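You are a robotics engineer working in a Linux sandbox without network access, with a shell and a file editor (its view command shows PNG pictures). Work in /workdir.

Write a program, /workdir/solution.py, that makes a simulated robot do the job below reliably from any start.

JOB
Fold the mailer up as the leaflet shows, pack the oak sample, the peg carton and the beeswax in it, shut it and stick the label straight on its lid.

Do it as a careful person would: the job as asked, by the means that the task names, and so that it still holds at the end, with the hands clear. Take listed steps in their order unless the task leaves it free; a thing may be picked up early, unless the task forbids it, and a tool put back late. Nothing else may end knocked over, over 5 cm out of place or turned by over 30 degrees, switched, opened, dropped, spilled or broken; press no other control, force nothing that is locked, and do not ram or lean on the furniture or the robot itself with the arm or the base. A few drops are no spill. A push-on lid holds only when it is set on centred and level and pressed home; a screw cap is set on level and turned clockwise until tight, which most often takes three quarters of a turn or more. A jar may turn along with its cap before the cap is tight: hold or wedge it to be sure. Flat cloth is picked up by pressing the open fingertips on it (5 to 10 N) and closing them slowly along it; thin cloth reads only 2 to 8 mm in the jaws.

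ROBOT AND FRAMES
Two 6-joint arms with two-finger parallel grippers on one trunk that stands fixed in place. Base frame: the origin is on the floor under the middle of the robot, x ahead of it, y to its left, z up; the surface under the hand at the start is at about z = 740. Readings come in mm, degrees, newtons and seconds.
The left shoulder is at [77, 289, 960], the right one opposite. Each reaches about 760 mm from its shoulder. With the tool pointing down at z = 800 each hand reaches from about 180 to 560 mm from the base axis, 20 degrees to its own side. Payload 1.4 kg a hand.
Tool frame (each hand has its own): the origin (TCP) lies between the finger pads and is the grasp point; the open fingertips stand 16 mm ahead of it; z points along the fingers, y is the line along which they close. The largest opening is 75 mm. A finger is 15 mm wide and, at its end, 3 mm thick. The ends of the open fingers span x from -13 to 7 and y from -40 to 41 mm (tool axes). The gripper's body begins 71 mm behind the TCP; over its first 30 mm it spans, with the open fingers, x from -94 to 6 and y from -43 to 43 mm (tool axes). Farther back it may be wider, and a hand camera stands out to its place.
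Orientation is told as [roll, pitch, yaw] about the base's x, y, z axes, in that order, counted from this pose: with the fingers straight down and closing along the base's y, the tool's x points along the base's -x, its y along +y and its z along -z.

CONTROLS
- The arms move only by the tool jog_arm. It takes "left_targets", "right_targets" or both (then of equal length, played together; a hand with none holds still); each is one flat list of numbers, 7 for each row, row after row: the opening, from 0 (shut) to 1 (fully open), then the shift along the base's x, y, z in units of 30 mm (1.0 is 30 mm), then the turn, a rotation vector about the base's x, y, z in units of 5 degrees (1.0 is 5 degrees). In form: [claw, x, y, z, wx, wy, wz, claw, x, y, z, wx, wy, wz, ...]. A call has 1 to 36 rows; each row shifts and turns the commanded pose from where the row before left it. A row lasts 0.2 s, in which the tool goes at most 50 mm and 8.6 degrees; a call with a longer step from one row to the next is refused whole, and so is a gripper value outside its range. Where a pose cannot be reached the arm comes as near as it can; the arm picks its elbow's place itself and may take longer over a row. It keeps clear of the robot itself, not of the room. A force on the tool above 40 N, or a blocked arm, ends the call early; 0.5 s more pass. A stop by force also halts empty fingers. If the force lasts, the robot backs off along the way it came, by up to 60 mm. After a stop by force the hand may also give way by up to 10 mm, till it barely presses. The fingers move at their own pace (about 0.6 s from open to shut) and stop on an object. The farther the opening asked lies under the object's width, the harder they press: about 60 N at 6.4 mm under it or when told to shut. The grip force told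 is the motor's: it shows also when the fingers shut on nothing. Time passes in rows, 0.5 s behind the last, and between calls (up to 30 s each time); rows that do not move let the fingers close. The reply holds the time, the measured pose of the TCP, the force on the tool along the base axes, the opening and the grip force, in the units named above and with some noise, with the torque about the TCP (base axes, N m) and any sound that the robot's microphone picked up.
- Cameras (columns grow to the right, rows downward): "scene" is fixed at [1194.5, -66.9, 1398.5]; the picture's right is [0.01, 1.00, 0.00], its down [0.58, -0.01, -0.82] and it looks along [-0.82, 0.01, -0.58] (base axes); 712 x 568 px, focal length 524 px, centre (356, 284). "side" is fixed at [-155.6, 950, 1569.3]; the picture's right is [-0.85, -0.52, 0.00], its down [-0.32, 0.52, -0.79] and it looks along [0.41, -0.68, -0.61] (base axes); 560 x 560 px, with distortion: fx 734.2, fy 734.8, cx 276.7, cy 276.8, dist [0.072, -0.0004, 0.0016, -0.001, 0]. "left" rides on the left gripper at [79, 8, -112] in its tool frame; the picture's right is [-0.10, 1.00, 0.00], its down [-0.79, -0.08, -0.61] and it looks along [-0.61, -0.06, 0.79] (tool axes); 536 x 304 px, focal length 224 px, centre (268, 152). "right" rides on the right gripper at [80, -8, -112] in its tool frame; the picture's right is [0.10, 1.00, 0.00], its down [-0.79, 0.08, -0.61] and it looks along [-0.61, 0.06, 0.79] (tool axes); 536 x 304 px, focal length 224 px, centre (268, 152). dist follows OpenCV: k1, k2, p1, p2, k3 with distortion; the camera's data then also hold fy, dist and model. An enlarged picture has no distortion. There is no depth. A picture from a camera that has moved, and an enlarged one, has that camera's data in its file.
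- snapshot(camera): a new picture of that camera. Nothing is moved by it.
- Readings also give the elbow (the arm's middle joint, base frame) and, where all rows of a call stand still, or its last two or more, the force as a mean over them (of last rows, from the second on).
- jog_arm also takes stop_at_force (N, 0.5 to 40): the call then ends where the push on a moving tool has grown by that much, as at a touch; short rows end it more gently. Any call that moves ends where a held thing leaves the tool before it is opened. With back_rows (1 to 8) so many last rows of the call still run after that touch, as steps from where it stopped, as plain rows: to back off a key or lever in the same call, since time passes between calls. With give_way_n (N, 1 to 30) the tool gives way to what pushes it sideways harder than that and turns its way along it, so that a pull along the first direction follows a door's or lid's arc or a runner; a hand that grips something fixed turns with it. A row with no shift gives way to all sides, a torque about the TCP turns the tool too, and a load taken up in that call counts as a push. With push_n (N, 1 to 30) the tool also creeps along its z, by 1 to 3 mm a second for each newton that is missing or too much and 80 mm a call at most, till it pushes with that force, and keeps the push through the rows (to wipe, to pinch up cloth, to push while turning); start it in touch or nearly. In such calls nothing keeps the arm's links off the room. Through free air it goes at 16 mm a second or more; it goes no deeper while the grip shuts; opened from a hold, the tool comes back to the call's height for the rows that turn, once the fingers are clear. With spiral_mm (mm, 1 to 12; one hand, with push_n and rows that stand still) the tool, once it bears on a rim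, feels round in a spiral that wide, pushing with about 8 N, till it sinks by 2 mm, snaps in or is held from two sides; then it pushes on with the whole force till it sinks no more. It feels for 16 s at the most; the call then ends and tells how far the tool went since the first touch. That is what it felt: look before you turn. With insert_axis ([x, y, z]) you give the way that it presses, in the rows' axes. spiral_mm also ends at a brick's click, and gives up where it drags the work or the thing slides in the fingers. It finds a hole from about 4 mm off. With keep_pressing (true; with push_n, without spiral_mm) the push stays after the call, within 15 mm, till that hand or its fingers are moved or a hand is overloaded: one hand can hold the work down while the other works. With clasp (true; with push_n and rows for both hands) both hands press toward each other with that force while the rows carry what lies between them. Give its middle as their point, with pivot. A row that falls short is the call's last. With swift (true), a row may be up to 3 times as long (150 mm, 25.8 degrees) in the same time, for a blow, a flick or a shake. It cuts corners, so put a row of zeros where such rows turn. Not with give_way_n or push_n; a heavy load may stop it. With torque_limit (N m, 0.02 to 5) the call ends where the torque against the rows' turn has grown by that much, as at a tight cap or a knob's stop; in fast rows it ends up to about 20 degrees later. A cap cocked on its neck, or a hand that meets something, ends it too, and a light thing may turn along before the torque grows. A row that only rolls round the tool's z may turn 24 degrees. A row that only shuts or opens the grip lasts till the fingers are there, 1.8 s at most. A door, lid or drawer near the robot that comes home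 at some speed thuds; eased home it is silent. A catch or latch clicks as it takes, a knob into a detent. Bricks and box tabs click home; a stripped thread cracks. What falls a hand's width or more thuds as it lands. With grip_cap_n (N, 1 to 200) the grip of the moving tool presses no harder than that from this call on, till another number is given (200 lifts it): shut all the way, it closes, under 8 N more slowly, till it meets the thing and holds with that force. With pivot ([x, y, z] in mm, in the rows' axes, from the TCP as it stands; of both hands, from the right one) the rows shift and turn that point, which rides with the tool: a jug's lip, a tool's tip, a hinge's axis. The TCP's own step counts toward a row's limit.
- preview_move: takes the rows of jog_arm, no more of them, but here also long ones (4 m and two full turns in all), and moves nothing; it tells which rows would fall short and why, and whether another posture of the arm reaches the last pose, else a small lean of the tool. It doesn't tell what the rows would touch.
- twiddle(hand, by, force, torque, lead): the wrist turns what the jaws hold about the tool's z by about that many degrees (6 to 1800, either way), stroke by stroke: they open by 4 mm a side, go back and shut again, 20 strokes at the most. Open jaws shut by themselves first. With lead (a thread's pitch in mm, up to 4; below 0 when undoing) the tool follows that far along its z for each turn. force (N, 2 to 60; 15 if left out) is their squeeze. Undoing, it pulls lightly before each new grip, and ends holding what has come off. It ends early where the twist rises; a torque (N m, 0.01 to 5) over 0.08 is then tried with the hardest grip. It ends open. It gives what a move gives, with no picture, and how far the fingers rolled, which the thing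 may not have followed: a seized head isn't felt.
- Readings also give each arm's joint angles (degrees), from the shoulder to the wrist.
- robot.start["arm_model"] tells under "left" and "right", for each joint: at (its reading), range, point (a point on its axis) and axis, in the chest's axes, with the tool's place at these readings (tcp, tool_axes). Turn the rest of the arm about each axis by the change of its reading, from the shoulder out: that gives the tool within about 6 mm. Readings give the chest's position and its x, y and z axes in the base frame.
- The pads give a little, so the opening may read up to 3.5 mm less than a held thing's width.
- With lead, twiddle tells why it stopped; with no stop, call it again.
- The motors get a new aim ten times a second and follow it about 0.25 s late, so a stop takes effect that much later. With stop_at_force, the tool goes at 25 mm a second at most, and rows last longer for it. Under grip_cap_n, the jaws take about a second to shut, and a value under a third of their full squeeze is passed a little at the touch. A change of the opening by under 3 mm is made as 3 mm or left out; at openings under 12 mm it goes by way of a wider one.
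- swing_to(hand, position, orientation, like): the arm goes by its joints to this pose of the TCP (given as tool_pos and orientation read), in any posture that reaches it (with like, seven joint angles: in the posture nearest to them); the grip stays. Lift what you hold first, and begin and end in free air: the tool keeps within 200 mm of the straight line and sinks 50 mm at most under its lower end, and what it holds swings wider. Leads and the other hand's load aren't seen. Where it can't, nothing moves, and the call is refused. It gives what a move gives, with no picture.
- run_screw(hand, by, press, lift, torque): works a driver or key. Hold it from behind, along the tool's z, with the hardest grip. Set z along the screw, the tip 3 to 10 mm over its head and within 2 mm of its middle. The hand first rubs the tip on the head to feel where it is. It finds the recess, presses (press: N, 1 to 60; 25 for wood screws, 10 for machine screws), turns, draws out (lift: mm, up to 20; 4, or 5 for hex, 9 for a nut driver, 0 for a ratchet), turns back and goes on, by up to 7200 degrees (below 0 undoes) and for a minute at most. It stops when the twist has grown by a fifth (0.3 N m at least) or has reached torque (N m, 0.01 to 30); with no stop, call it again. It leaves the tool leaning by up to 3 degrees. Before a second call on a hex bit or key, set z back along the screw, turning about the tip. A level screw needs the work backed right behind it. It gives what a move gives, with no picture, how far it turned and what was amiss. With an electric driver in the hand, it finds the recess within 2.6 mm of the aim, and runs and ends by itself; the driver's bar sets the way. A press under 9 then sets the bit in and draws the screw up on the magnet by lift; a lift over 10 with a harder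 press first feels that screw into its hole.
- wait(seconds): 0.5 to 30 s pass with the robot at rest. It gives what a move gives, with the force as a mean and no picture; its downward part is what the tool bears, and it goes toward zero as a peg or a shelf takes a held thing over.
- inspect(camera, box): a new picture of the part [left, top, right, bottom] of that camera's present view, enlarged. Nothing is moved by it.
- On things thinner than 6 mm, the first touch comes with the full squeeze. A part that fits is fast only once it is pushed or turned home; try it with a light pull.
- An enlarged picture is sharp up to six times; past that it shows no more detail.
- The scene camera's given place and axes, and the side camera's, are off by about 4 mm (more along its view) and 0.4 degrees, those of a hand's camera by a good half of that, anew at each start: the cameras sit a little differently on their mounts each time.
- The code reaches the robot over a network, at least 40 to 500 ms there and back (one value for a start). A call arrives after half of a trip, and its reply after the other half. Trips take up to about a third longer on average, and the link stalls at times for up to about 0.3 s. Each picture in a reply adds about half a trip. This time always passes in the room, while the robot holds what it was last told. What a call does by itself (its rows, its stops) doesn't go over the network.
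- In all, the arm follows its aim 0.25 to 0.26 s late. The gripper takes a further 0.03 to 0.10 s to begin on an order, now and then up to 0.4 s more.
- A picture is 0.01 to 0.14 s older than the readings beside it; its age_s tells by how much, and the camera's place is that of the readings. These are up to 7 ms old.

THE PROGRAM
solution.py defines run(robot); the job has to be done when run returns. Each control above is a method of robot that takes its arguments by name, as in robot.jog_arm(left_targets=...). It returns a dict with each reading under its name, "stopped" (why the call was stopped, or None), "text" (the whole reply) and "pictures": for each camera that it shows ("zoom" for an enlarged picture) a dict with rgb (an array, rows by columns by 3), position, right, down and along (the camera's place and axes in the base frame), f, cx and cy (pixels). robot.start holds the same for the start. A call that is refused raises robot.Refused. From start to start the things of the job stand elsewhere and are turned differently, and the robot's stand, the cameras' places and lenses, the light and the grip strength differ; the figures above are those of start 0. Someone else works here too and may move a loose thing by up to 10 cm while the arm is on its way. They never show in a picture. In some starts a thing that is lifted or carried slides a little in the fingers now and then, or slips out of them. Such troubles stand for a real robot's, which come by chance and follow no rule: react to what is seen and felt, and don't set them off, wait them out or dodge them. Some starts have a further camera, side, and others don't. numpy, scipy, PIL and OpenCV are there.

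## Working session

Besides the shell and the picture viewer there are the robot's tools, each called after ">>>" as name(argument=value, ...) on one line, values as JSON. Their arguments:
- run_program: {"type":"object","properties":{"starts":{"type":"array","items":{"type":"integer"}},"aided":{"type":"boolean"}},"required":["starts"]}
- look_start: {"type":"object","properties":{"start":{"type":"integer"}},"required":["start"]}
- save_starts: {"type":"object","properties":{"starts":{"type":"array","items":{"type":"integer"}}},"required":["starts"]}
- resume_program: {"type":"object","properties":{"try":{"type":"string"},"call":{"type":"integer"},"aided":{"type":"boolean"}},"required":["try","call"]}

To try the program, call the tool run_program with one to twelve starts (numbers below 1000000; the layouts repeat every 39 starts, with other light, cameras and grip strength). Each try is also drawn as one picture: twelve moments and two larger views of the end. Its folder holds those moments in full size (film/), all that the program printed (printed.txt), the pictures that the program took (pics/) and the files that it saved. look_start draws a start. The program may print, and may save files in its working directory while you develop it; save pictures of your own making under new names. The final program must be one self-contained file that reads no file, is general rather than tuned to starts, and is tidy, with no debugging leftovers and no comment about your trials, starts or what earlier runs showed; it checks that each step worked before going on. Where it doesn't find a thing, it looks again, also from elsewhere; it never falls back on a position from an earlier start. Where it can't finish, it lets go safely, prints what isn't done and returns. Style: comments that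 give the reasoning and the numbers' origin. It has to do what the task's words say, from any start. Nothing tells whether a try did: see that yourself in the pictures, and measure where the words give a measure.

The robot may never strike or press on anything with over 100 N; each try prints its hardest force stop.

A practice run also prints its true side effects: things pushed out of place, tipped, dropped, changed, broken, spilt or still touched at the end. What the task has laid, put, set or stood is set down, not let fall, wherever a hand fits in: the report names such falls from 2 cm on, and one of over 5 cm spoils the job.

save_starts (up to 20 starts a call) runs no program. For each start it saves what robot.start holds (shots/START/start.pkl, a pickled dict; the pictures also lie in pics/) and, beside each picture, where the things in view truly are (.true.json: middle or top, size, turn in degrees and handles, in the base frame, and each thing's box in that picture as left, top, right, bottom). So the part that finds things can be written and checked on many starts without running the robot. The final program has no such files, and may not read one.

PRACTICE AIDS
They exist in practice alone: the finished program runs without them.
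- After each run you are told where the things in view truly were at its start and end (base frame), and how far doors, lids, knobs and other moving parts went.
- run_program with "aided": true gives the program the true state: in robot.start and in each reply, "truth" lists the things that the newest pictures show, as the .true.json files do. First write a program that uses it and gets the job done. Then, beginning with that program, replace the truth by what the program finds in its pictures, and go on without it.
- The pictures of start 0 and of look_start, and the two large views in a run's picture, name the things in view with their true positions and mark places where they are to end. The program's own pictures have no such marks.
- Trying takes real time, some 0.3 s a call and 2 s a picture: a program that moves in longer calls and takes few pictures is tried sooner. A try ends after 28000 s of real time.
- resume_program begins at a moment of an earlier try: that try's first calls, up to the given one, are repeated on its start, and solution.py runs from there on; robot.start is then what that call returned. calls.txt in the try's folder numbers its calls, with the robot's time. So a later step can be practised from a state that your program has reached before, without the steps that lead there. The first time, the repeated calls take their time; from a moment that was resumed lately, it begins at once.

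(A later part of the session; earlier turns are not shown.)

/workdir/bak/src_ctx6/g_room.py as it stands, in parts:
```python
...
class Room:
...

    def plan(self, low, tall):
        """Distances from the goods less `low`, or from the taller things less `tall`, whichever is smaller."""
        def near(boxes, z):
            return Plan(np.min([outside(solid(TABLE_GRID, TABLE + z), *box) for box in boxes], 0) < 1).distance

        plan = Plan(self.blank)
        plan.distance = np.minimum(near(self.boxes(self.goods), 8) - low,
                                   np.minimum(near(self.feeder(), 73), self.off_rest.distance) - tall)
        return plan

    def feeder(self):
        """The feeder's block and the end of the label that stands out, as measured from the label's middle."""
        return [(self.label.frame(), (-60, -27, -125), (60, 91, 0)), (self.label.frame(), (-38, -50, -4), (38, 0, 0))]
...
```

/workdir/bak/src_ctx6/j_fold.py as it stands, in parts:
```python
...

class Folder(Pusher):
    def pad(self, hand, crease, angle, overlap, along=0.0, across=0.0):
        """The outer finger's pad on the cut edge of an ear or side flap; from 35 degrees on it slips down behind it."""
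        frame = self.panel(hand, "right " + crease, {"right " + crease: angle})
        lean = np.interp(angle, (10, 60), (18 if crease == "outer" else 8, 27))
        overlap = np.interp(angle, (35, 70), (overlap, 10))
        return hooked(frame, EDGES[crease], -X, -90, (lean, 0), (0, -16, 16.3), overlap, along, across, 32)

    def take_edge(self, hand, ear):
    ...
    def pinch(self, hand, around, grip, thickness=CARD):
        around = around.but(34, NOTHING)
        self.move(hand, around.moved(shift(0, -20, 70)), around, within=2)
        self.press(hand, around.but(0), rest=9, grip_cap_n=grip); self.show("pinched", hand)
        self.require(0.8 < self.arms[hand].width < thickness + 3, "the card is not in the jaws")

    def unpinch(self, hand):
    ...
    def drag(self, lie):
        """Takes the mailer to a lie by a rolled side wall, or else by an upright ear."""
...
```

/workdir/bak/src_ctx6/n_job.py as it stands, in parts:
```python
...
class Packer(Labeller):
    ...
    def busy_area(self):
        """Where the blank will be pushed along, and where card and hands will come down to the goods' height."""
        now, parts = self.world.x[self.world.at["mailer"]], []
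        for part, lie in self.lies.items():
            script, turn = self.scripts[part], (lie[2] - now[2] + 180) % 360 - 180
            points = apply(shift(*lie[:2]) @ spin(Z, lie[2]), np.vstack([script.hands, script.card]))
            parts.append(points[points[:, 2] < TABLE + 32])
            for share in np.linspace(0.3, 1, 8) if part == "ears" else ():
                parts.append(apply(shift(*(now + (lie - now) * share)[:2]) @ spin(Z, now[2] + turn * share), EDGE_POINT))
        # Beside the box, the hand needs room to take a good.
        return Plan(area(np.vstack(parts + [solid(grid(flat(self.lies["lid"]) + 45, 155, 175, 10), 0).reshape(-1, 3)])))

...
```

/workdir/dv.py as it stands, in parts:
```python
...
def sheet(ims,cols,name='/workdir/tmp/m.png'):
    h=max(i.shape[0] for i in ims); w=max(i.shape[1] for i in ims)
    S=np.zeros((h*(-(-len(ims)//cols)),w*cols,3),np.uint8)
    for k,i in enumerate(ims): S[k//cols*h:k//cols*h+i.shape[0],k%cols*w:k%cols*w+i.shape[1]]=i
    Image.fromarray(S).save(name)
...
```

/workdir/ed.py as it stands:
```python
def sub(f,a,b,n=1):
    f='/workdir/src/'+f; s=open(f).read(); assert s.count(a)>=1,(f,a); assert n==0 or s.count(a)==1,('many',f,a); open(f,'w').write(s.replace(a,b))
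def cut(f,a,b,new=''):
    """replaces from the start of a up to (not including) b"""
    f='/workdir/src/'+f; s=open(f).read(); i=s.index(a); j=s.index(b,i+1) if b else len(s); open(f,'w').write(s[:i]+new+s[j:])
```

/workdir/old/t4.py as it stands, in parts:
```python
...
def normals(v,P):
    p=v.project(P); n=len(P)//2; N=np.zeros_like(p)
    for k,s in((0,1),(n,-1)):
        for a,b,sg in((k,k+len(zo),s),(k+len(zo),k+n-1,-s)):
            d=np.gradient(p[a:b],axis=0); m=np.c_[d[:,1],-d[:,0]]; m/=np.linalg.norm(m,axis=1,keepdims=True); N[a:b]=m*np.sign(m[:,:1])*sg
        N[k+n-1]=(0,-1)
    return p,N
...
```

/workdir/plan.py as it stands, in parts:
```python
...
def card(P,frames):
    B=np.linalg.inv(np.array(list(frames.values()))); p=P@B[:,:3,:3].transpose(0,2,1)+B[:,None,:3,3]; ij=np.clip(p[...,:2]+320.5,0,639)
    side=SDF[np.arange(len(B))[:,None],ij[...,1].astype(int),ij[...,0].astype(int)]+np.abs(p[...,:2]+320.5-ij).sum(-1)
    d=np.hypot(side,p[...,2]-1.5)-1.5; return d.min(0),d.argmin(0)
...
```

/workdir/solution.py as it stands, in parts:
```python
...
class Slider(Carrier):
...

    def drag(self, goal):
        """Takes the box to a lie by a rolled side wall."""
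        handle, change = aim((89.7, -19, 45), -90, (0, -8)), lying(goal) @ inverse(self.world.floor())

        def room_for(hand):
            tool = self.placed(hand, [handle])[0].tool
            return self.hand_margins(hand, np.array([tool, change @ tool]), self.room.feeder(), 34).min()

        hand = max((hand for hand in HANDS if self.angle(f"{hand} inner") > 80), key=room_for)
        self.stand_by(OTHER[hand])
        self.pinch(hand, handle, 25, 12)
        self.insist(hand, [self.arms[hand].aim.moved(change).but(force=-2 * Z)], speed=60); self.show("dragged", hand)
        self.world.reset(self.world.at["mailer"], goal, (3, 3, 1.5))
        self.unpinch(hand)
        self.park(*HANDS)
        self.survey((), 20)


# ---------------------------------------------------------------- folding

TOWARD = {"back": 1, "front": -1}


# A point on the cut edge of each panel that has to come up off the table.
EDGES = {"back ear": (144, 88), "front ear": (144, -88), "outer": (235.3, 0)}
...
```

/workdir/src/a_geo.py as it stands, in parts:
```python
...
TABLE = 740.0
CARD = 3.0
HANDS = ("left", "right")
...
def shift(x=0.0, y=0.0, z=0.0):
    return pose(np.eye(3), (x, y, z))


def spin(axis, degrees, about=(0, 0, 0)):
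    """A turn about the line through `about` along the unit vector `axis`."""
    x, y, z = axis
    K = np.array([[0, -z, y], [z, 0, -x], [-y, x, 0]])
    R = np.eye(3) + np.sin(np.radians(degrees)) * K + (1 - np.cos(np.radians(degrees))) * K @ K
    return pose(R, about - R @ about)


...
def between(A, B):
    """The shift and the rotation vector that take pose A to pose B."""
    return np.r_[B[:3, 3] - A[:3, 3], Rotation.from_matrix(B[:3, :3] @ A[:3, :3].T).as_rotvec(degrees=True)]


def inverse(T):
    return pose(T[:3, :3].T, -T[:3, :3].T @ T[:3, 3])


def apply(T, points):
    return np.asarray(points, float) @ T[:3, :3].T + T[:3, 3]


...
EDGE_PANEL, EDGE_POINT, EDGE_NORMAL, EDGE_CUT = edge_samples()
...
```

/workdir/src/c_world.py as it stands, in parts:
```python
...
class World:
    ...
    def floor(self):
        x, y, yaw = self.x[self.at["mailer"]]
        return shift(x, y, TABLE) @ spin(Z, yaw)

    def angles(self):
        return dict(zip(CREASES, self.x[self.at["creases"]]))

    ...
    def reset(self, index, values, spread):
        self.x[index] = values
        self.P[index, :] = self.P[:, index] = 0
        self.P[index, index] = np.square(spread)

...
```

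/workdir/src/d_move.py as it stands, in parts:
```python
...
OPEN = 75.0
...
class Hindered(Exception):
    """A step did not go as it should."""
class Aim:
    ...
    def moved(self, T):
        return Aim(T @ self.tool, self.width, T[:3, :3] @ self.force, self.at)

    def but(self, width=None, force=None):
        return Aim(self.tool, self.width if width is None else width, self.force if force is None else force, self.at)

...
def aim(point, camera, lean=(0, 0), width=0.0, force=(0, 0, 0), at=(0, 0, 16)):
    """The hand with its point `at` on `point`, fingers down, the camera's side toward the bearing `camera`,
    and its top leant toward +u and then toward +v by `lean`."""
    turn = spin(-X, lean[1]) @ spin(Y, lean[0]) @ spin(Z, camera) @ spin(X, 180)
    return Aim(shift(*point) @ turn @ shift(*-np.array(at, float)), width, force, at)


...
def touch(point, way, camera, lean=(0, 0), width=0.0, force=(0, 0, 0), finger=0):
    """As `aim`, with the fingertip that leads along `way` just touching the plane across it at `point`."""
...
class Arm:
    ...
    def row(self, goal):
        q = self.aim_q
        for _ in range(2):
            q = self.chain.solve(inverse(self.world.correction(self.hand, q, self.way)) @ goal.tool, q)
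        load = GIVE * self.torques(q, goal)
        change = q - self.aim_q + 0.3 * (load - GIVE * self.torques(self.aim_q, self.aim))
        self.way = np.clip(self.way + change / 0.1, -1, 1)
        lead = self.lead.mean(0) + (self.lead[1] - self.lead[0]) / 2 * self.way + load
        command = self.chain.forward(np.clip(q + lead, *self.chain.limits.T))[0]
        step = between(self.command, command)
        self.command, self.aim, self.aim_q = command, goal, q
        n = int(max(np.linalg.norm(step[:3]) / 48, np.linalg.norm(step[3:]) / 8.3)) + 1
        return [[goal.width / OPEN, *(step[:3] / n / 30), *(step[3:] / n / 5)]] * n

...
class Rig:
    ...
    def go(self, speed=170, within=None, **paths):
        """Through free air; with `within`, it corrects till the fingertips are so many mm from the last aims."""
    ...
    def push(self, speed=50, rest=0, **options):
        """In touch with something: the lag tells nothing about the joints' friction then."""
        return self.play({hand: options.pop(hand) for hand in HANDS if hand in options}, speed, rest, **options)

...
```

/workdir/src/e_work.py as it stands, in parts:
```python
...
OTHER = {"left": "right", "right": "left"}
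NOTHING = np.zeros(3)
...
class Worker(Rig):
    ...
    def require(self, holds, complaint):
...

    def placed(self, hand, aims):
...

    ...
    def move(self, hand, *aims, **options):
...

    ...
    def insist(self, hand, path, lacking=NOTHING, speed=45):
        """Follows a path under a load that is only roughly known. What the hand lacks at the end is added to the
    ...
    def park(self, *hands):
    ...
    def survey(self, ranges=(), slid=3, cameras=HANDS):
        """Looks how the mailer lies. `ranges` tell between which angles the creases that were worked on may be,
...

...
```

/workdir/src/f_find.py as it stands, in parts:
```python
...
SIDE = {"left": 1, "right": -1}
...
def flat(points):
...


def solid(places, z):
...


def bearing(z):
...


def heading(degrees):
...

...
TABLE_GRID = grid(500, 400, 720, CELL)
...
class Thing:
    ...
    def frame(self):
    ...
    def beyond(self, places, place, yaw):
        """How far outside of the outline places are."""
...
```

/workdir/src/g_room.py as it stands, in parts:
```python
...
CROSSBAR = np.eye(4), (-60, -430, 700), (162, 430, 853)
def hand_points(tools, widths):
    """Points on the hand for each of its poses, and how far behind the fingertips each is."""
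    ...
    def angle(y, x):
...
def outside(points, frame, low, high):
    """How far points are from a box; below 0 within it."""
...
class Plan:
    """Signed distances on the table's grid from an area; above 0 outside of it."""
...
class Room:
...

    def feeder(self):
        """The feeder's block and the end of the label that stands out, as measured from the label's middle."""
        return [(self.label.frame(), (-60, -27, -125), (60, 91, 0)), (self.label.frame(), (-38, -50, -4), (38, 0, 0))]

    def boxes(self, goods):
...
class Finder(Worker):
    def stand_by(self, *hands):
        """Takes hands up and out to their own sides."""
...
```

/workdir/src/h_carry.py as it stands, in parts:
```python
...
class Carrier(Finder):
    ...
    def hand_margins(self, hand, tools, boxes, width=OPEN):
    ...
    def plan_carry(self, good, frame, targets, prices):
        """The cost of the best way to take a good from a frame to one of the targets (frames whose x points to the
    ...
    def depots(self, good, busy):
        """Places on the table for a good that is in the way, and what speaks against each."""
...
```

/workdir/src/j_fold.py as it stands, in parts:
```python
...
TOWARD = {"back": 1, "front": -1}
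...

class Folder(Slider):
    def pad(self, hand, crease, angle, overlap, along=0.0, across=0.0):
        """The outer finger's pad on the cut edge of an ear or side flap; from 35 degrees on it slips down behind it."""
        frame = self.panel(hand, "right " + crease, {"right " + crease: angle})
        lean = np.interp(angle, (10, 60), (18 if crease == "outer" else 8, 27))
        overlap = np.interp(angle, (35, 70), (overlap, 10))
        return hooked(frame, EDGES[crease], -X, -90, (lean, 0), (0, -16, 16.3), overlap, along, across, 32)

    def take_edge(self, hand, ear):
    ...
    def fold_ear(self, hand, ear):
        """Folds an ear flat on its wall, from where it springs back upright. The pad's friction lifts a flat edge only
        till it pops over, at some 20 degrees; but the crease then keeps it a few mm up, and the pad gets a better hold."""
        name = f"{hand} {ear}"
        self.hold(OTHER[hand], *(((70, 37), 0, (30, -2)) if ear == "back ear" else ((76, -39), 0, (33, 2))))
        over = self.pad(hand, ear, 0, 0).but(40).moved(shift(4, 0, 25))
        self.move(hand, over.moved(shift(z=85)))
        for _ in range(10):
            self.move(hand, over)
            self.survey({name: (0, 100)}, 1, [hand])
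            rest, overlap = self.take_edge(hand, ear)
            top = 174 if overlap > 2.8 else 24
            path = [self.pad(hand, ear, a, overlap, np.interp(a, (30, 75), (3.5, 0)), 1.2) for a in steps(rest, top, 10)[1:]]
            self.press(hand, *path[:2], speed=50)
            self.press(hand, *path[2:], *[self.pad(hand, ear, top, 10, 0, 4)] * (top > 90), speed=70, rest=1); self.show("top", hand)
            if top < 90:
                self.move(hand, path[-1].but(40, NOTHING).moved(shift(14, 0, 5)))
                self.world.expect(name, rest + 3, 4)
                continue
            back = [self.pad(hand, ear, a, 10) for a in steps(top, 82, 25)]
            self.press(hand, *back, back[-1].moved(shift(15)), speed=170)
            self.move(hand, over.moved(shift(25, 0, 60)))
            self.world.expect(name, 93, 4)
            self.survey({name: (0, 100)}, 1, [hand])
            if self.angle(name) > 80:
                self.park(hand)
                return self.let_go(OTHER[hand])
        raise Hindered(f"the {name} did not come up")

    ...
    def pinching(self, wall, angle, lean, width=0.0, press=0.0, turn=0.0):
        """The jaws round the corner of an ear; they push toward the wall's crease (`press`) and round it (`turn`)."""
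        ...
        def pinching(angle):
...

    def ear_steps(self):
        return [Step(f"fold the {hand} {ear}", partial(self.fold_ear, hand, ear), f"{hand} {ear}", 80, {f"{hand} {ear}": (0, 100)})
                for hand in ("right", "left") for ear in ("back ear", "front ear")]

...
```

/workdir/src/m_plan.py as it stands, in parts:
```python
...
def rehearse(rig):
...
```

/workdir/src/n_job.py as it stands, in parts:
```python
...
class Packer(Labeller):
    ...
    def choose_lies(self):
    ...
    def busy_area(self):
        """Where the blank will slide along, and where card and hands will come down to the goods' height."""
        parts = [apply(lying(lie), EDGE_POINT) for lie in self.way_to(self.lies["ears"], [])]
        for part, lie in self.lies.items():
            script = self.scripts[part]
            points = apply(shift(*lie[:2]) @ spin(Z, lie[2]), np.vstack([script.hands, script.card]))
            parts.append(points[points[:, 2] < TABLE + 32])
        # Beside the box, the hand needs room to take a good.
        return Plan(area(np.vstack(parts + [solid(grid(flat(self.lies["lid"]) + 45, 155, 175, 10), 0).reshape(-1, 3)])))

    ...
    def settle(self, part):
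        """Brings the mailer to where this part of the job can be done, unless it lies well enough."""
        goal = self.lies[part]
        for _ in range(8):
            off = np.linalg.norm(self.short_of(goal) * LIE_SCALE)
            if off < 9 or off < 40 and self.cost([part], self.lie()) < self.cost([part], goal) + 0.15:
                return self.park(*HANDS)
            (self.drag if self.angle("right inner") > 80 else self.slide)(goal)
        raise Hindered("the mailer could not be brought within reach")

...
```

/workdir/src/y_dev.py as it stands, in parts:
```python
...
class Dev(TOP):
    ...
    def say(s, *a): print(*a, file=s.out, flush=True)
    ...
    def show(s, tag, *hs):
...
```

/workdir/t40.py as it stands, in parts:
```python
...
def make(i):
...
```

```bash
cd /workdir && mkdir -p bak/src_ctx7 && cp src/*.py bak/src_ctx7/ && cat > src/i_push.py <<'E'


# ---------------------------------------------------------------- bringing the mailer to where it can be worked on
# A lie is the mailer's x, y and yaw. In the plans for pushes, places and turns are complex numbers.

# Where the blank's friction acts and its radius of gyration, from the area of its panels.
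FRICTION_MIDDLE, FRICTION_RADIUS = 50j, 165.0
LIE_SCALE = np.array([1, 1, np.radians(FRICTION_RADIUS)])
# Edges of the right half that a fingertip can push on, with their inward normals.
PUSH_SITES = [(236, -1), (207 + 54j, -1j), (207 - 54j, 1j), (45 - 127.5j, 1j), (144 - 86j, -1),
              (144 + 86j, -1), (141 + 197j, -1), (131 + 117.5j, -0.47 - 0.88j)]
PUSHES = np.array([(site, normal, normal * heading(slant), travel)
                   for site, normal in PUSH_SITES + [(-np.conj(site), -np.conj(normal)) for site, normal in PUSH_SITES]
                   for slant in (-18, 0, 18) for travel in (10, 18, 28, 40, 54, 70, 88, 108)])
RUN_UP = 19.0
# With its middle beyond this x, the blank's far edges are out of reach.
FAR = 465


def lying(lie):
    return shift(lie[0], lie[1], TABLE) @ spin(Z, lie[2])


def pushed(site, force, travel):
    """The blank's shift and turn, in its own frame, while a fingertip that sticks at `site` travels so far."""
    rate = (np.conj(site - FRICTION_MIDDLE) * force).imag / FRICTION_RADIUS ** 2 + 1e-9
    turn = np.exp(1j * rate * travel / np.abs(force + 1j * rate * (site - FRICTION_MIDDLE)))
    return (force - 1j * rate * FRICTION_MIDDLE) * (turn - 1) / (1j * rate), turn


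def apart(place, turn, lie):
    """About how far the blank's points are from where they would be in a lie."""
    return np.hypot(np.abs(place - flat(lie) + (turn - heading(lie[2])) * FRICTION_MIDDLE),
                    FRICTION_RADIUS * np.angle(turn / heading(lie[2])))


class Pusher(Carrier):
    def lie(self):
        return self.world.x[self.world.at["mailer"]]

    def short_of(self, goal):
        change = goal - self.lie()
        return np.r_[change[:2], (change[2] + 180) % 360 - 180]

    def reach(self, hand, places):
        """By how many mm an upright hand's places on the table are within its reach and clear of the crossbar."""
        distance = np.abs(places - flat(self.arms[hand].chain.points[0]))
        return np.min([505 - distance, distance - 215, places.real - 232, SIDE[hand] * places.imag + 90], 0)

    def next_push(self, goal):
        """The first push of the shortest series that a beam search finds toward the goal. A push counts as 8 mm,
        which is about what its outcome is off."""
        site, normal, force, travel = PUSHES.T
        for_blank, for_hand = self.room.plan(8, 12), self.room.plan(32, 65)
        outline = flat(EDGE_POINT[EDGE_CUT][::7])
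        place, turn = flat(self.lie()[None]), heading(self.lie()[2:])
        # What is too near already may stay so, but get no nearer.
        least, farthest = min(for_blank(place + turn * outline).min() - 1, 0), max(FAR - 15, place.real + 1)
        first, best = None, (np.inf, None)
        for depth in range(7):
            p, r = place[:, None], turn[:, None]
            lies = [(p + r * step, r * spun) for step, spun in (pushed(site, force, travel.real * k) for k in (0.5, 1))]
            tips = np.array([p + r * (site - RUN_UP * normal)] + [p2 + r2 * (site - 7 * normal) for p2, r2 in lies])
            fine = (np.max([self.reach(hand, tips).min(0) for hand in HANDS], 0) > 0) & (for_hand(tips).min(0) > 0)
            parent, action = np.nonzero(fine & (255 < lies[1][0].real) & (lies[1][0].real < farthest))
            fine = np.min([for_blank(p2[parent, action, None] + r2[parent, action, None] * outline).min(1)
                           for p2, r2 in lies], 0) >= least
            parent, action = parent[fine], action[fine]
            if len(parent) == 0:
                break
            place, turn = (part[parent, action] for part in lies[1])
            left = apart(place, turn, goal)
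            # Of series that end alike, the one whose first push gains most is the least hurt by a surprise.
            first = np.c_[action, left] if first is None else first[parent]
            cost = np.maximum(left, 8) + 0.12 * first[:, 1] + 8 * depth
            order = np.argsort(cost)
            best = min(best, (cost[order[0]], int(first[order[0], 0])))
            if left[order[0]] < 8:
                break
            cells = np.round(np.c_[place.real, place.imag, np.angle(turn) * FRICTION_RADIUS][order] / 14)
            kept = order[np.sort(np.unique(cells, axis=0, return_index=True)[1])[:120]]
            place, turn, first = place[kept], turn[kept], first[kept]
        self.require(best[1] is not None, "no edge of the blank can be pushed")
        return PUSHES[best[1]]

    def stroke_along(self, tips, z, lean, down, lie):
        """Draws the shut fingertips along places at the height z, pressing `down`, and looks whether the lie is reached."""
        hand = max(HANDS, key=lambda hand: self.reach(hand, tips).min())
        # The camera points outward, as far as the wrist turns.
        camera = SIDE[hand] * max(90, SIDE[hand] * bearing(tips.mean() - flat(self.arms[hand].chain.points[0])) + 80)
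        ways = np.gradient(tips) / np.abs(np.gradient(tips))
        path = [touch(solid(tip, z), -Z, camera, solid(lean, 0), 0, solid(2.5 * way, -down)) for tip, way in zip(tips, ways)]
        start, end = path[0].but(force=NOTHING), path[-1].but(force=NOTHING).moved(shift(*solid(-6 * ways[-1], 4)))
        self.stand_by(OTHER[hand])
        self.travel(hand, start.moved(shift(z=5)), 95, within=2.5)
        self.push(50, 1, **{hand: [start.but(force=-(down + 1) * Z)]})
        self.push(60, 1, **{hand: path[1:]})
        self.go(**{hand: [end, end.moved(shift(z=110))]}); self.say(f'stroke {hand} {z} {tips[0]:.0f} -> {lie}')
        self.world.reset(self.world.at["mailer"], lie, (3, 3, 1))
        self.survey((), 12 + abs(tips[-1] - tips[0]) / 3, (hand, "scene"))

    def push_blank(self, goal):
        site, normal, force, travel = self.next_push(goal)
        place, turn = flat(self.lie()), heading(self.lie()[2])
        step, spun = pushed(site, force, np.linspace(0, travel.real, 5))
        # The 4 degrees of lean keep the fingertip from riding up on the card.
        self.stroke_along(place + turn * np.r_[site - RUN_UP * normal, step + spun * (site - 7 * normal)], TABLE, 4 * turn * normal, 2,
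                          solid(place + turn * step[-1], bearing(turn * spun[-1])))

    def draw_nearer(self):
        """Fingertips pressed on the card take it along, if only by jerks, and without turning it."""
        spots = flat(self.lie()) + heading(self.lie()[2]) * np.array([128, -128, 70, -70, 93j, -93j])
        tips = max((spot - np.linspace(0, 90, 4) for spot in spots), key=lambda tips: max(self.reach(hand, tips).min() for hand in HANDS))
        self.stroke_along(tips, TABLE + CARD, -6, 5, self.lie() - (70, 0, 0))
E
python3 - <<'E'
from ed import *
sub('g_room.py','''    def feeder(self):
''','''    def plan(self, low, tall):
        """Distances from the goods less `low`, or from the taller things less `tall`, whichever is smaller."""
        def near(boxes, z):
            return Plan(np.min([outside(solid(TABLE_GRID, TABLE + z), *box) for box in boxes], 0) < 1).distance

        plan = Plan(self.blank)
        plan.distance = np.minimum(near(self.boxes(self.goods), 8) - low,
                                   np.minimum(near(self.feeder(), 73), self.off_rest.distance) - tall)
        return plan

    def feeder(self):
''')
sub('j_fold.py','class Folder(Slider):','class Folder(Pusher):')
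sub('j_fold.py','''    def ear_steps(self):
''','''    def drag(self, goal):
        """Takes the mailer to a lie by a rolled side wall, or else by an upright ear."""
        change, choices = lying(goal) @ inverse(self.world.floor()), []
        for hand in HANDS:
            if self.angle(f"{hand} inner") > 80:
                handles = [(aim((89.7, -19, 45), -90, (0, -8)), 12)]
            else:
                handles = [(self.pinching(wall, self.angle(wall), -5 - 0.3 * self.angle(wall)), CARD)
                           for wall in TOWARD if self.angle(f"{hand} {wall} ear") > 80]
            for handle, thickness in handles:
                tool = self.placed(hand, [handle])[0].tool
                margin = self.hand_margins(hand, np.array([tool, change @ tool]), self.room.feeder(), 34).min()
                choices.append((min(margin, 1) + thickness / 50 + min(margin, 3) / 100, hand, handle, thickness))
        _, hand, handle, thickness = max(choices, key=lambda choice: choice[0])
        self.stand_by(OTHER[hand])
        self.pinch(hand, handle, 200 if thickness == CARD else 25, thickness)
        self.insist(hand, [self.arms[hand].aim.moved(change).but(force=-1 * Z)], speed=60); self.show("dragged", hand)
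        self.world.reset(self.world.at["mailer"], goal, (3, 3, 1.5))
        self.unpinch(hand)
        self.park(*HANDS)
        self.survey((), 20)

    def ear_steps(self):
''')
cut('n_job.py','''        """Where the blank will slide along''','''        for part, lie in self.lies.items():''','''        """Where the blank will be pushed along, and where card and hands will come down to the goods' height."""
        parts = [apply(lying(self.lie() + share * self.short_of(self.lies["ears"])), EDGE_POINT) for share in np.linspace(0.3, 1, 8)]
''')
cut('n_job.py','''        for _ in range(8):
            off =''','''        raise Hindered("the mailer could not be brought''','''        for tries in range(18):
            off, cost = np.linalg.norm(self.short_of(goal) * LIE_SCALE), self.cost([part], self.lie())
            if off < 8 + tries or off < 40 and cost < (1.25 + tries / 20) * self.cost([part], goal) + 0.2:
                return self.park(*HANDS)
            if max(self.world.angles().values()) > 80:
                self.drag(goal)
            elif self.lie()[0] > FAR:
                self.draw_nearer()
            else:
                self.push_blank(goal)
''')
sub('d_move.py','''        step = between(self.command, command)
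''','''        # The robot refuses to come near its crossbar; leaning away about the fingertips gains 2 mm a degree.
        for _ in range(15):
            if outside(hand_points(command[None], OPEN)[0], *CROSSBAR).min() > 6:
                break
            command = spin(Y, 1, apply(command, (0, 0, 16))) @ command
        step = between(self.command, command)
''')
sub('j_fold.py','''        for _ in range(10):
            self.move(hand, over)''','''        for tries in range(8):
            self.move(hand, over)''')
sub('j_fold.py','top = 174 if overlap > 2.8 else 24','top = 174 if overlap > 2.8 else 26 + 3 * tries')
E
cat > t46.py <<'E'
from t40 import *
def job(i):
    t0=time.time(); p=make(i); p.say=lambda *a:None; p.scripts=rehearse(p); p.choose_lies(); rng=np.random.default_rng(i); w=p.world
    busy=p.busy_area(); out=f'{i:2d} {p.lie().round()} -> {p.lies["ears"].round()} {p.cost(["ears"],p.lies["ears"]):.1f}'
    def room_of(good): return busy.distance[good.beyond(TABLE_GRID, good.place, good.yaw) < 0].min()
    for g in sorted(p.room.goods,key=room_of):
        if room_of(g)<22:
            c,grip,T=p.plan_carry(g,g.frame(),*p.depots(g,busy)); out+=f' {g.name[:3]}>{c:.1f}'; g.place,g.yaw=flat(T[:3,3]),bearing(flat(T[:3,0]))
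    x0=p.lie().copy(); p.park=lambda *h:None
    for rep in range(3):
        w.reset(w.at['mailer'],x0,1); n=[]
        def sa(tips,z,lean,down,lie):
            d=abs(tips[-1]-tips[0]); n.append(z); w.reset(w.at['mailer'],lie+rng.normal(size=3)*(np.array([3,3,1])+np.array([.04,.04,.025])*d),1)
        p.stroke_along=sa
        try: p.settle('ears'); r=''
        except Hindered as e: r='FAIL '+str(e)[:12]
        out+=f' | {len(n)}{"d"*sum(z>TABLE for z in n)} {p.cost(["ears"],p.lie()):.1f} {r}'
    return out+' %.0fs'%(time.time()-t0)
if __name__=='__main__':
    with Pool(2) as P: print('\n'.join(P.map(job,[int(a) for a in sys.argv[1:]] or range(39))))
E
export OMP_NUM_THREADS=1; nproc; time python3 t46.py 2>&1 | sed -E 's/\. / /g; s/ +/ /g' | tail -42
```

```text
1
 0 [ 351 -181 -100.] -> [ 355 -152 -90.] 0.6 oak>0.0 | 4 0.9 | 3 1.2 | 5 3.2 8s
 1 [437 38 -90.] -> [392 62 -96.] 0.0 bee>0.0 oak>0.0 | 2 0.0 | 2 0.0 | 3 0.0 5s
 2 [ 402 -41 -139.] -> [389 2 -85.] 0.0 bee>0.0 peg>0.0 | 4 0.0 | 4 0.0 | 3 0.0 7s
 3 [ 456 -129 -101.] -> [ 316 29 -109.] 2.3 bee>0.0 peg>1.1 oak>0.0 | 13 7.4 | 13 4.1 | 15 5.2 12s
 4 [ 412 -100 -81.] -> [373 -62 -90.] 0.0 oak>0.0 bee>0.0 | 1 0.0 | 2 0.0 | 1 0.0 5s
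 5 [271 93 -94.] -> [393 66 -94.] 0.0 oak>0.0 peg>0.0 | 6 0.0 | 7 0.3 | 9 0.2 10s
 6 [274 -94 -88.] -> [369 -55 -93.] 0.0 oak>0.0 peg>0.0 | 7 0.1 | 6 0.8 | 5 0.0 9s
 7 [366 -20 -87.] -> [394 45 -98.] 0.0 | 1 0.0 | 2 0.0 | 1 0.0 4s
 8 [326 70 -84.] -> [396 44 -98.] 0.0 oak>0.0 | 3 0.0 | 3 0.0 | 2 0.0 6s
 9 [ 403 6 -109.] -> [396 44 -98.] 0.0 bee>0.0 oak>0.0 | 3 0.0 | 2 0.0 | 2 0.0 5s
10 [ 374 -68 -106.] -> [372 -67 -88.] 0.0 oak>301.5 bee>0.0 | 2 0.1 | 2 0.0 | 4 0.8 5s
11 [263 101 -96.] -> [374 0 -91.] 0.0 bee>0.0 | 8 0.4 | 5 0.1 | 6 0.0 10s
12 [261 -35 -93.] -> [ 369 -113 -91.] 0.0 peg>0.0 | 5 0.5 | 6 0.1 | 6 0.7 9s
13 [ 428 -89 -120.] -> [367 -87 -88.] 0.0 peg>0.0 | 5 0.2 | 6 0.2 | 5 0.0 7s
14 [ 433 96 -151.] -> [396 44 -98.] 0.0 bee>0.0 | 4 0.1 | 3 0.0 | 4 0.5 6s
15 [ 338 -95 -109.] -> [382 -45 -90.] 0.0 bee>0.0 | 1 0.1 | 1 0.1 | 2 0.0 5s
16 [424 -99 -89.] -> [383 -85 -85.] 0.0 bee>0.0 | 1 0.0 | 2 0.0 | 3 0.0 5s
17 [422 64 -92.] -> [402 -3 -90.] 0.0 | 1 0.1 | 2 1.8 | 3 0.4 4s
18 [ 303 -104 -81.] -> [377 -53 -90.] 0.0 peg>0.0 bee>0.0 | 6 0.2 | 4 0.0 | 4 0.0 7s
19 [357 22 -91.] -> [388 -34 -90.] 0.0 oak>0.0 | 1 0.0 | 2 0.0 | 2 0.2 5s
20 [511 -18 8.] -> [391 -10 -87.] 0.0 bee>0.0 | 9d 0.0 | 18d 13323.4 FAIL the mailer c | 18dd 0.1 FAIL the mailer c 12s
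21 [ 364 -29 -107.] -> [392 -7 -87.] 0.0 peg>0.0 | 3 0.0 | 1 0.2 | 4 0.0 5s
22 [ 420 -109 -68.] -> [391 -2 -86.] 0.0 bee>0.0 oak>0.0 | 2 0.0 | 2 0.0 | 3 0.0 5s
23 [463 -32 -33.] -> [396 44 -98.] 0.0 peg>0.0 | 6 0.1 | 7 0.4 | 6 1.5 7s
24 [277 -68 -83.] -> [387 -21 -88.] 0.0 bee>0.0 | 4 0.0 | 5 0.0 | 6 0.2 7s
25 [ 405 -4 -104.] -> [388 -21 -87.] 0.0 | 1 0.1 | 1 0.0 | 1 0.1 5s
26 [348 -21 -84.] -> [373 62 -96.] 0.2 peg>0.0 | 2 0.5 | 3 0.2 | 5 1.0 5s
27 [ 291 48 -113.] -> [314 42 -96.] 2.3 peg>0.0 | 2 2.3 | 18 13.3 FAIL the mailer c | 2 2.3 9s
28 [347 0 -96.] -> [391 -12 -88.] 0.0 bee>0.0 | 2 0.0 | 2 0.0 | 2 0.5 5s
29 [325 -38 -94.] -> [ 370 -106 -85.] 0.1 | 2 0.2 | 2 0.0 | 3 0.3 5s
30 [274 74 -98.] -> [370 99 -93.] 0.0 peg>0.0 | 4 0.1 | 4 0.7 | 8 1.0 7s
31 [394 48 -79.] -> [393 47 -98.] 0.0 | 1 0.0 | 2 0.0 | 2 0.0 4s
32 [353 -7 -92.] -> [395 44 -98.] 0.0 oak>0.0 peg>0.0 | 4 0.0 | 3 0.0 | 2 0.0 5s
33 [329 106 -94.] -> [ 387 69 -101.] 0.0 | 4 0.1 | 5 0.7 | 4 0.1 6s
34 [366 63 -76.] -> [393 -10 -88.] 0.0 | 2 0.0 | 1 0.0 | 1 0.0 5s
35 [ 443 48 -108.] -> [405 5 -90.] 0.0 bee>0.0 | 1 0.0 | 2 0.2 | 2 0.0 4s
36 [ 357 104 -159.] -> [388 2 -85.] 0.0 | 6 0.0 | 6 0.1 | 7 0.0 8s
37 [ 343 -45 -116.] -> [391 -1 -86.] 0.0 | 2 0.2 | 3 0.0 | 2 0.0 5s
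38 [ 430 -116 -97.] -> [409 3 -90.] 0.0 peg>0.1 bee>0.0 | 3 0.5 | 2 1.8 | 5 0.7 5s
real	2m6.177s
user	3m58.439s
sys	0m8.542s
```

```bash
cd /workdir && cat > t47.py <<'E'
from t40 import *
i=int(sys.argv[1]); p=make(i); p.say=lambda *a:None; p.scripts=rehearse(p); p.choose_lies(); rng=np.random.default_rng(i); w=p.world
busy=p.busy_area()
def room_of(good): return busy.distance[good.beyond(TABLE_GRID, good.place, good.yaw) < 0].min()
for g in sorted(p.room.goods,key=room_of):
    if room_of(g)<22:
        c,grip,T=p.plan_carry(g,g.frame(),*p.depots(g,busy)); g.place,g.yaw=flat(T[:3,3]),bearing(flat(T[:3,0]))
print(p.lies,[np.round(g.place) for g in p.room.goods],np.round(p.room.label.place),p.room.label.yaw)
x0=p.lie().copy(); p.park=lambda *h:None; ims=[]
for rep in range(4):
    w.reset(w.at['mailer'],x0,1); n=[]
    im=np.dstack([p.room.wood*150,(p.room.plan(8,12).distance<0)*200,(p.room.plan(32,65).distance<0)*100]).astype(np.uint8); im=cv2.resize(im,None,fx=2,fy=2)
    def sa(tips,z,lean,down,lie):
        d=abs(tips[-1]-tips[0]); w.reset(w.at['mailer'],lie+rng.normal(size=3)*(np.array([3,3,1])+np.array([.04,.04,.025])*d),1); n.append('%d,%d,%d'%tuple(p.lie()))
    p.stroke_along=sa
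    try: p.settle('ears'); r=''
    except Hindered as e: r='FAIL '+str(e)[:12]
    print(' '.join(n),r)
    for lie,col in((x0,(255,255,255)),(p.lie(),(255,255,0))):
        for q in (flat(apply(lying(lie),EDGE_POINT[EDGE_CUT]))-TABLE_GRID[0,0])/2: cv2.circle(im,(int(q.imag),int(q.real)),1,col,-1)
    ims.append(im[::-1,::-1].copy())
sheet(ims,2)
E
OMP_NUM_THREADS=1 python3 t47.py 20
```

```text
{'ears': array([391.13,  -9.95, -87.09]), 'box': array([391.13,  -9.95, -87.09]), 'lid': array([389.96,   4.73, -90.07])} [np.complex128(526+396j), np.complex128(339+399j), np.complex128(380+310j)] (487-371j) -86.0
438,-10,12 419,88,1 354,14,-17 340,20,-21 317,-4,-30 342,-24,-47 366,-42,-71 366,-29,-75 399,-25,-91 
436,-17,2 444,-20,0 432,20,-7 447,9,-12 431,31,-13 449,15,-15 446,25,-16 442,15,-14 453,14,-15 456,3,-11 441,25,-24 455,29,-24 457,-21,-14 449,-10,-27 435,-29,-15 441,-32,-18 431,-38,-16 425,11,-27 FAIL the mailer c
444,-16,5 440,-32,5 449,-45,8 441,-27,7 449,-31,11 438,-36,8 437,-20,4 448,-24,-2 451,-13,-8 460,16,-21 459,1,-18 461,2,-23 471,-22,-18 400,-32,-19 345,-31,-33 382,-42,-51 394,-67,-68 384,-35,-79 FAIL the mailer c
439,-14,9 441,-23,12 442,-15,11 442,-15,8 444,-18,6 442,-30,8 446,-20,1 446,11,-20 446,27,-21 447,22,-19 447,12,-18 442,27,-22 444,27,-23 436,42,-28 448,19,-24 447,9,-25 449,-40,-13 447,53,-31 FAIL the mailer c
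```

View /workdir/tmp/m.png

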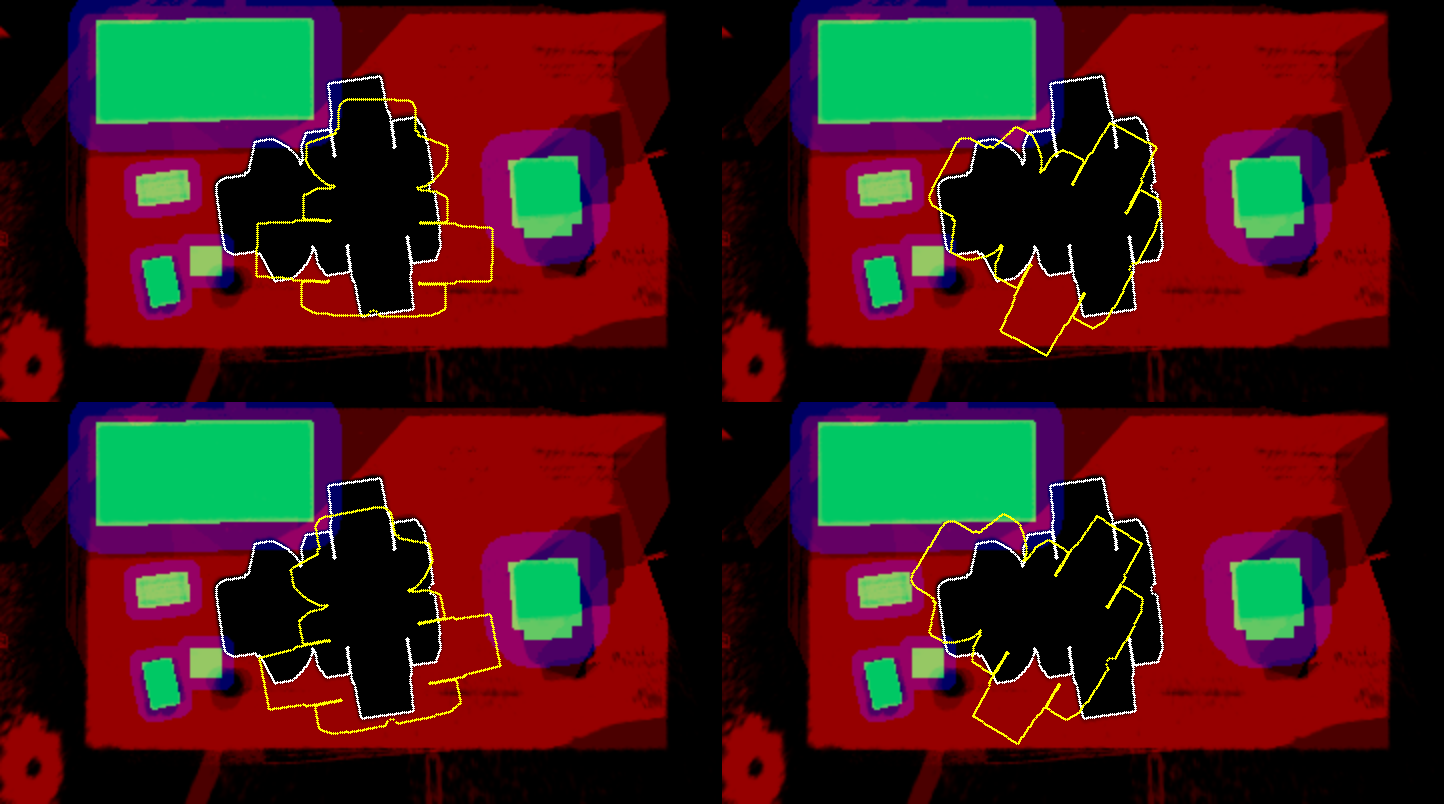

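```bash
cd /workdir && python3 - <<'E'
from ed import *
sub('i_push.py','''        self.require(best[1] is not None, "no edge of the blank can be pushed")
        return PUSHES[best[1]]
''','''        return best[1:]
''')
sub('i_push.py','''first, best = None, (np.inf, None)''','''first, best = None, (np.inf, np.inf, None)''')
sub('i_push.py','''            best = min(best, (cost[order[0]], int(first[order[0], 0])))
''','''            if cost[order[0]] < best[0]:
                best = cost[order[0]], left[order[0]], PUSHES[int(first[order[0], 0])]
''')
sub('i_push.py','''        """The first push of the shortest series that a beam search finds toward the goal. A push counts as 8 mm,
        which is about what its outcome is off."""''','''        """How near to the goal the best series of pushes in a beam search gets, and its first push. A push counts
        as 8 mm, which is about what its outcome is off."""''')
sub('i_push.py','''        least, farthest = min(for_blank(place + turn * outline).min() - 1, 0), max(FAR - 15, place.real + 1)
''','''        least = min(for_blank(place + turn * outline).min() - 1, 0)
''')
sub('i_push.py','''np.nonzero(fine & (255 < lies[1][0].real) & (lies[1][0].real < farthest))''','''np.nonzero(fine & (np.abs(lies[1][0].real - 360) < 105))''')
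sub('i_push.py','''# With its middle beyond this x, the blank's far edges are out of reach.
FAR = 465
''','')
sub('i_push.py','''        site, normal, force, travel = self.next_push(goal)
        place, turn = flat(self.lie()), heading(self.lie()[2])
''','''        left, push = self.next_push(goal)
        if left > 25 and self.lie()[0] > goal[0] - 20:
            return self.draw_nearer()
        self.require(push is not None, "no edge of the blank can be pushed")
        (site, normal, force, travel), place, turn = push, flat(self.lie()), heading(self.lie()[2])
''')
sub('i_push.py','''"""Fingertips pressed on the card take it along, if only by jerks, and without turning it."""''','''"""For a blank whose far edges are out of reach: fingertips pressed on it take it along, if only by jerks."""''')
sub('n_job.py','''            if max(self.world.angles().values()) > 80:
                self.drag(goal)
            elif self.lie()[0] > FAR:
                self.draw_nearer()
            else:
                self.push_blank(goal)
''','''            (self.drag if max(self.world.angles().values()) > 80 else self.push_blank)(goal)
''')
E
export OMP_NUM_THREADS=1; python3 t47.py 20; python3 t47.py 3;  python3 t46.py 2 14 23 27 36 38 0 2>&1 | sed -E 's/\. / /g; s/ +/ /g'
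```

```text
{'ears': array([391.13,  -9.95, -87.09]), 'box': array([391.13,  -9.95, -87.09]), 'lid': array([389.96,   4.73, -90.07])} [np.complex128(526+396j), np.complex128(339+399j), np.complex128(380+310j)] (487-371j) -86.0
438,-10,12 370,-7,10 346,-70,-6 353,-34,-9 367,-60,-9 392,-51,-27 330,-28,-51 366,-55,-69 370,-49,-76 385,-28,-93 
439,-18,8 353,-13,13 336,-89,-5 305,-37,-11 286,-83,-20 272,-110,-29 263,-116,-30 263,-121,-31 262,-131,-32 257,-140,-33 262,-139,-33 279,-156,-40 257,-133,-49 277,-141,-66 297,-158,-86 303,-62,-81 309,-27,-80 349,-15,-69 FAIL the mailer c
428,-35,3 357,-29,1 346,-56,0 284,-49,-17 268,-57,-19 277,-43,-19 274,-48,-24 262,-73,-40 298,-86,-53 322,-111,-72 335,-27,-92 362,16,-102 388,-18,-88 
446,-30,10 382,-32,11 309,-35,5 291,-107,-11 283,-124,-19 277,-52,-21 253,-71,-32 263,-66,-28 249,-84,-33 271,-78,-18 274,-58,-18 254,-93,-41 286,-100,-55 276,-65,-60 317,-113,-72 310,-62,-65 324,-86,-84 328,1,-80 FAIL the mailer c
{'ears': array([ 315.98,   28.8 , -108.73]), 'box': array([ 365.78, -100.87,  -79.92]), 'lid': array([389.96,   4.73, -90.07])} [np.complex128(500+270j), np.complex128(360+330j), np.complex128(280+270j)] (242-312j) -65.0
399,-145,-99 381,-40,-102 315,30,-120 319,19,-116 324,29,-112 315,31,-110 
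392,-130,-100 423,-85,-93 441,-71,-97 381,-28,-110 340,33,-119 318,28,-108 
367,-122,-104 349,-10,-103 320,18,-110 
385,-119,-98 392,-66,-95 330,27,-101 314,35,-105 
 2 [ 402 -41 -139.] -> [389 2 -85.] 0.0 bee>0.0 peg>0.0 | 4 0.0 | 4 0.0 | 3 0.0 8s
14 [ 433 96 -151.] -> [396 44 -98.] 0.0 bee>0.0 | 4 0.1 | 3 0.0 | 4 0.5 7s
23 [463 -32 -33.] -> [396 44 -98.] 0.0 peg>0.0 | 6 0.1 | 7 0.4 | 6 1.5 8s
27 [ 291 48 -113.] -> [314 42 -96.] 2.3 peg>0.0 | 2 2.3 | 3d 73.7 FAIL no edge of t | 3 2.3 7s
36 [ 357 104 -159.] -> [388 2 -85.] 0.0 | 6 0.0 | 6 0.1 | 7 0.0 7s
38 [ 430 -116 -97.] -> [409 3 -90.] 0.0 peg>0.1 bee>0.0 | 3 0.5 | 2 1.8 | 5 0.7 5s
 0 [ 351 -181 -100.] -> [ 355 -152 -90.] 0.6 oak>0.0 | 4 0.9 | 3 1.2 | 5 3.2 7s
```

View /workdir/tmp/m.png

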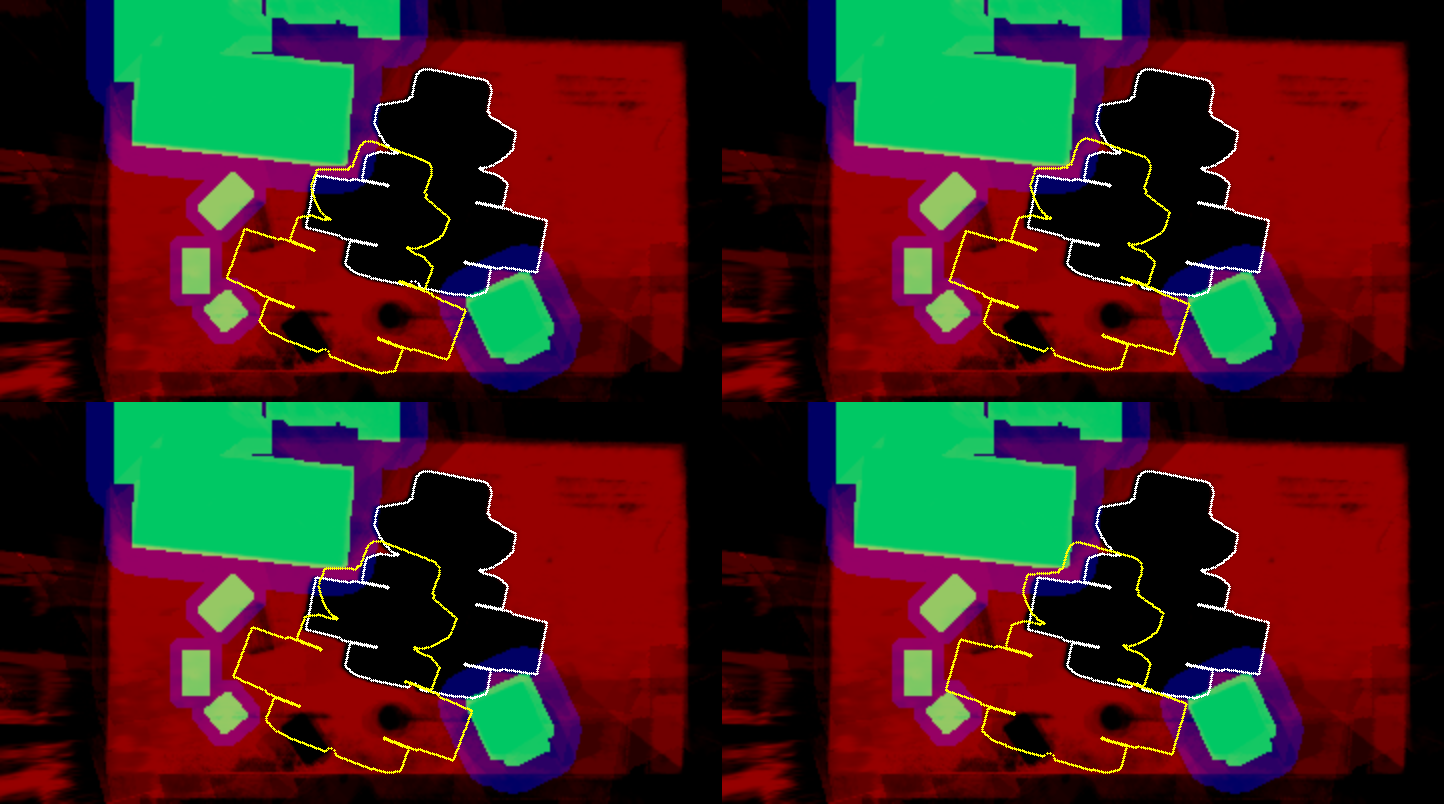

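```bash
cd /workdir && python3 - <<'E'
from ed import *
sub('i_push.py','''(131 + 117.5j, -0.47 - 0.88j)]''','''(131 + 117.5j, -0.47 - 0.88j), (77 + 268j, -1), (40 + 305j, -1j)]''')
sub('i_push.py','self.lie()[0] > goal[0] - 20:','self.lie()[0] > 375:')
E
export OMP_NUM_THREADS=1; python3 t47.py 20 | tail -4;  python3 t46.py 2 14 23 27 36 38 0 3 2>&1 | sed -E 's/\. / /g; s/ +/ /g'
```

```text
438,-10,12 459,-14,0 438,-116,-12 435,-38,-26 370,-23,-49 385,-52,-66 365,-26,-79 388,-18,-88 
455,-34,3 452,-80,-14 451,-46,-28 374,-15,-39 384,-44,-55 380,-70,-64 366,-34,-79 381,-21,-86 
429,-22,9 464,-34,-3 454,-119,-5 444,-89,-20 454,-32,-27 454,-35,-29 453,-66,-26 448,-54,-29 392,-26,-52 342,11,-67 371,-26,-78 390,-9,-89 
428,-35,3 428,-85,-13 451,-74,-19 450,-46,-22 438,-92,-25 383,-32,-44 346,0,-67 371,-30,-77 396,-18,-85 
 2 [ 402 -41 -139.] -> [389 2 -85.] 0.0 bee>0.0 peg>0.0 | 4 0.0 | 4 0.0 | 3 0.0 6s
14 [ 433 96 -151.] -> [396 44 -98.] 0.0 bee>0.0 | 4 0.1 | 3 0.0 | 4 0.5 6s
23 [463 -32 -33.] -> [396 44 -98.] 0.0 peg>0.0 | 6 0.1 | 7 0.4 | 6 1.5 7s
27 [ 291 48 -113.] -> [314 42 -96.] 2.3 peg>0.0 | 2 2.3 | 18 4.7 FAIL the mailer c | 2 2.3 8s
36 [ 357 104 -159.] -> [388 2 -85.] 0.0 | 6 0.0 | 5 1.1 | 5 0.0 7s
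38 [ 430 -116 -97.] -> [409 3 -90.] 0.0 peg>0.1 bee>0.0 | 3 0.5 | 2 1.8 | 5 0.7 5s
 0 [ 351 -181 -100.] -> [ 355 -152 -90.] 0.6 oak>0.0 | 4 0.9 | 3 1.2 | 5 3.2 7s
 3 [ 456 -129 -101.] -> [ 316 29 -109.] 2.3 bee>0.0 peg>1.1 oak>0.0 | 5d 5.2 | 6d 3.4 | 4d 3.4 7s
```

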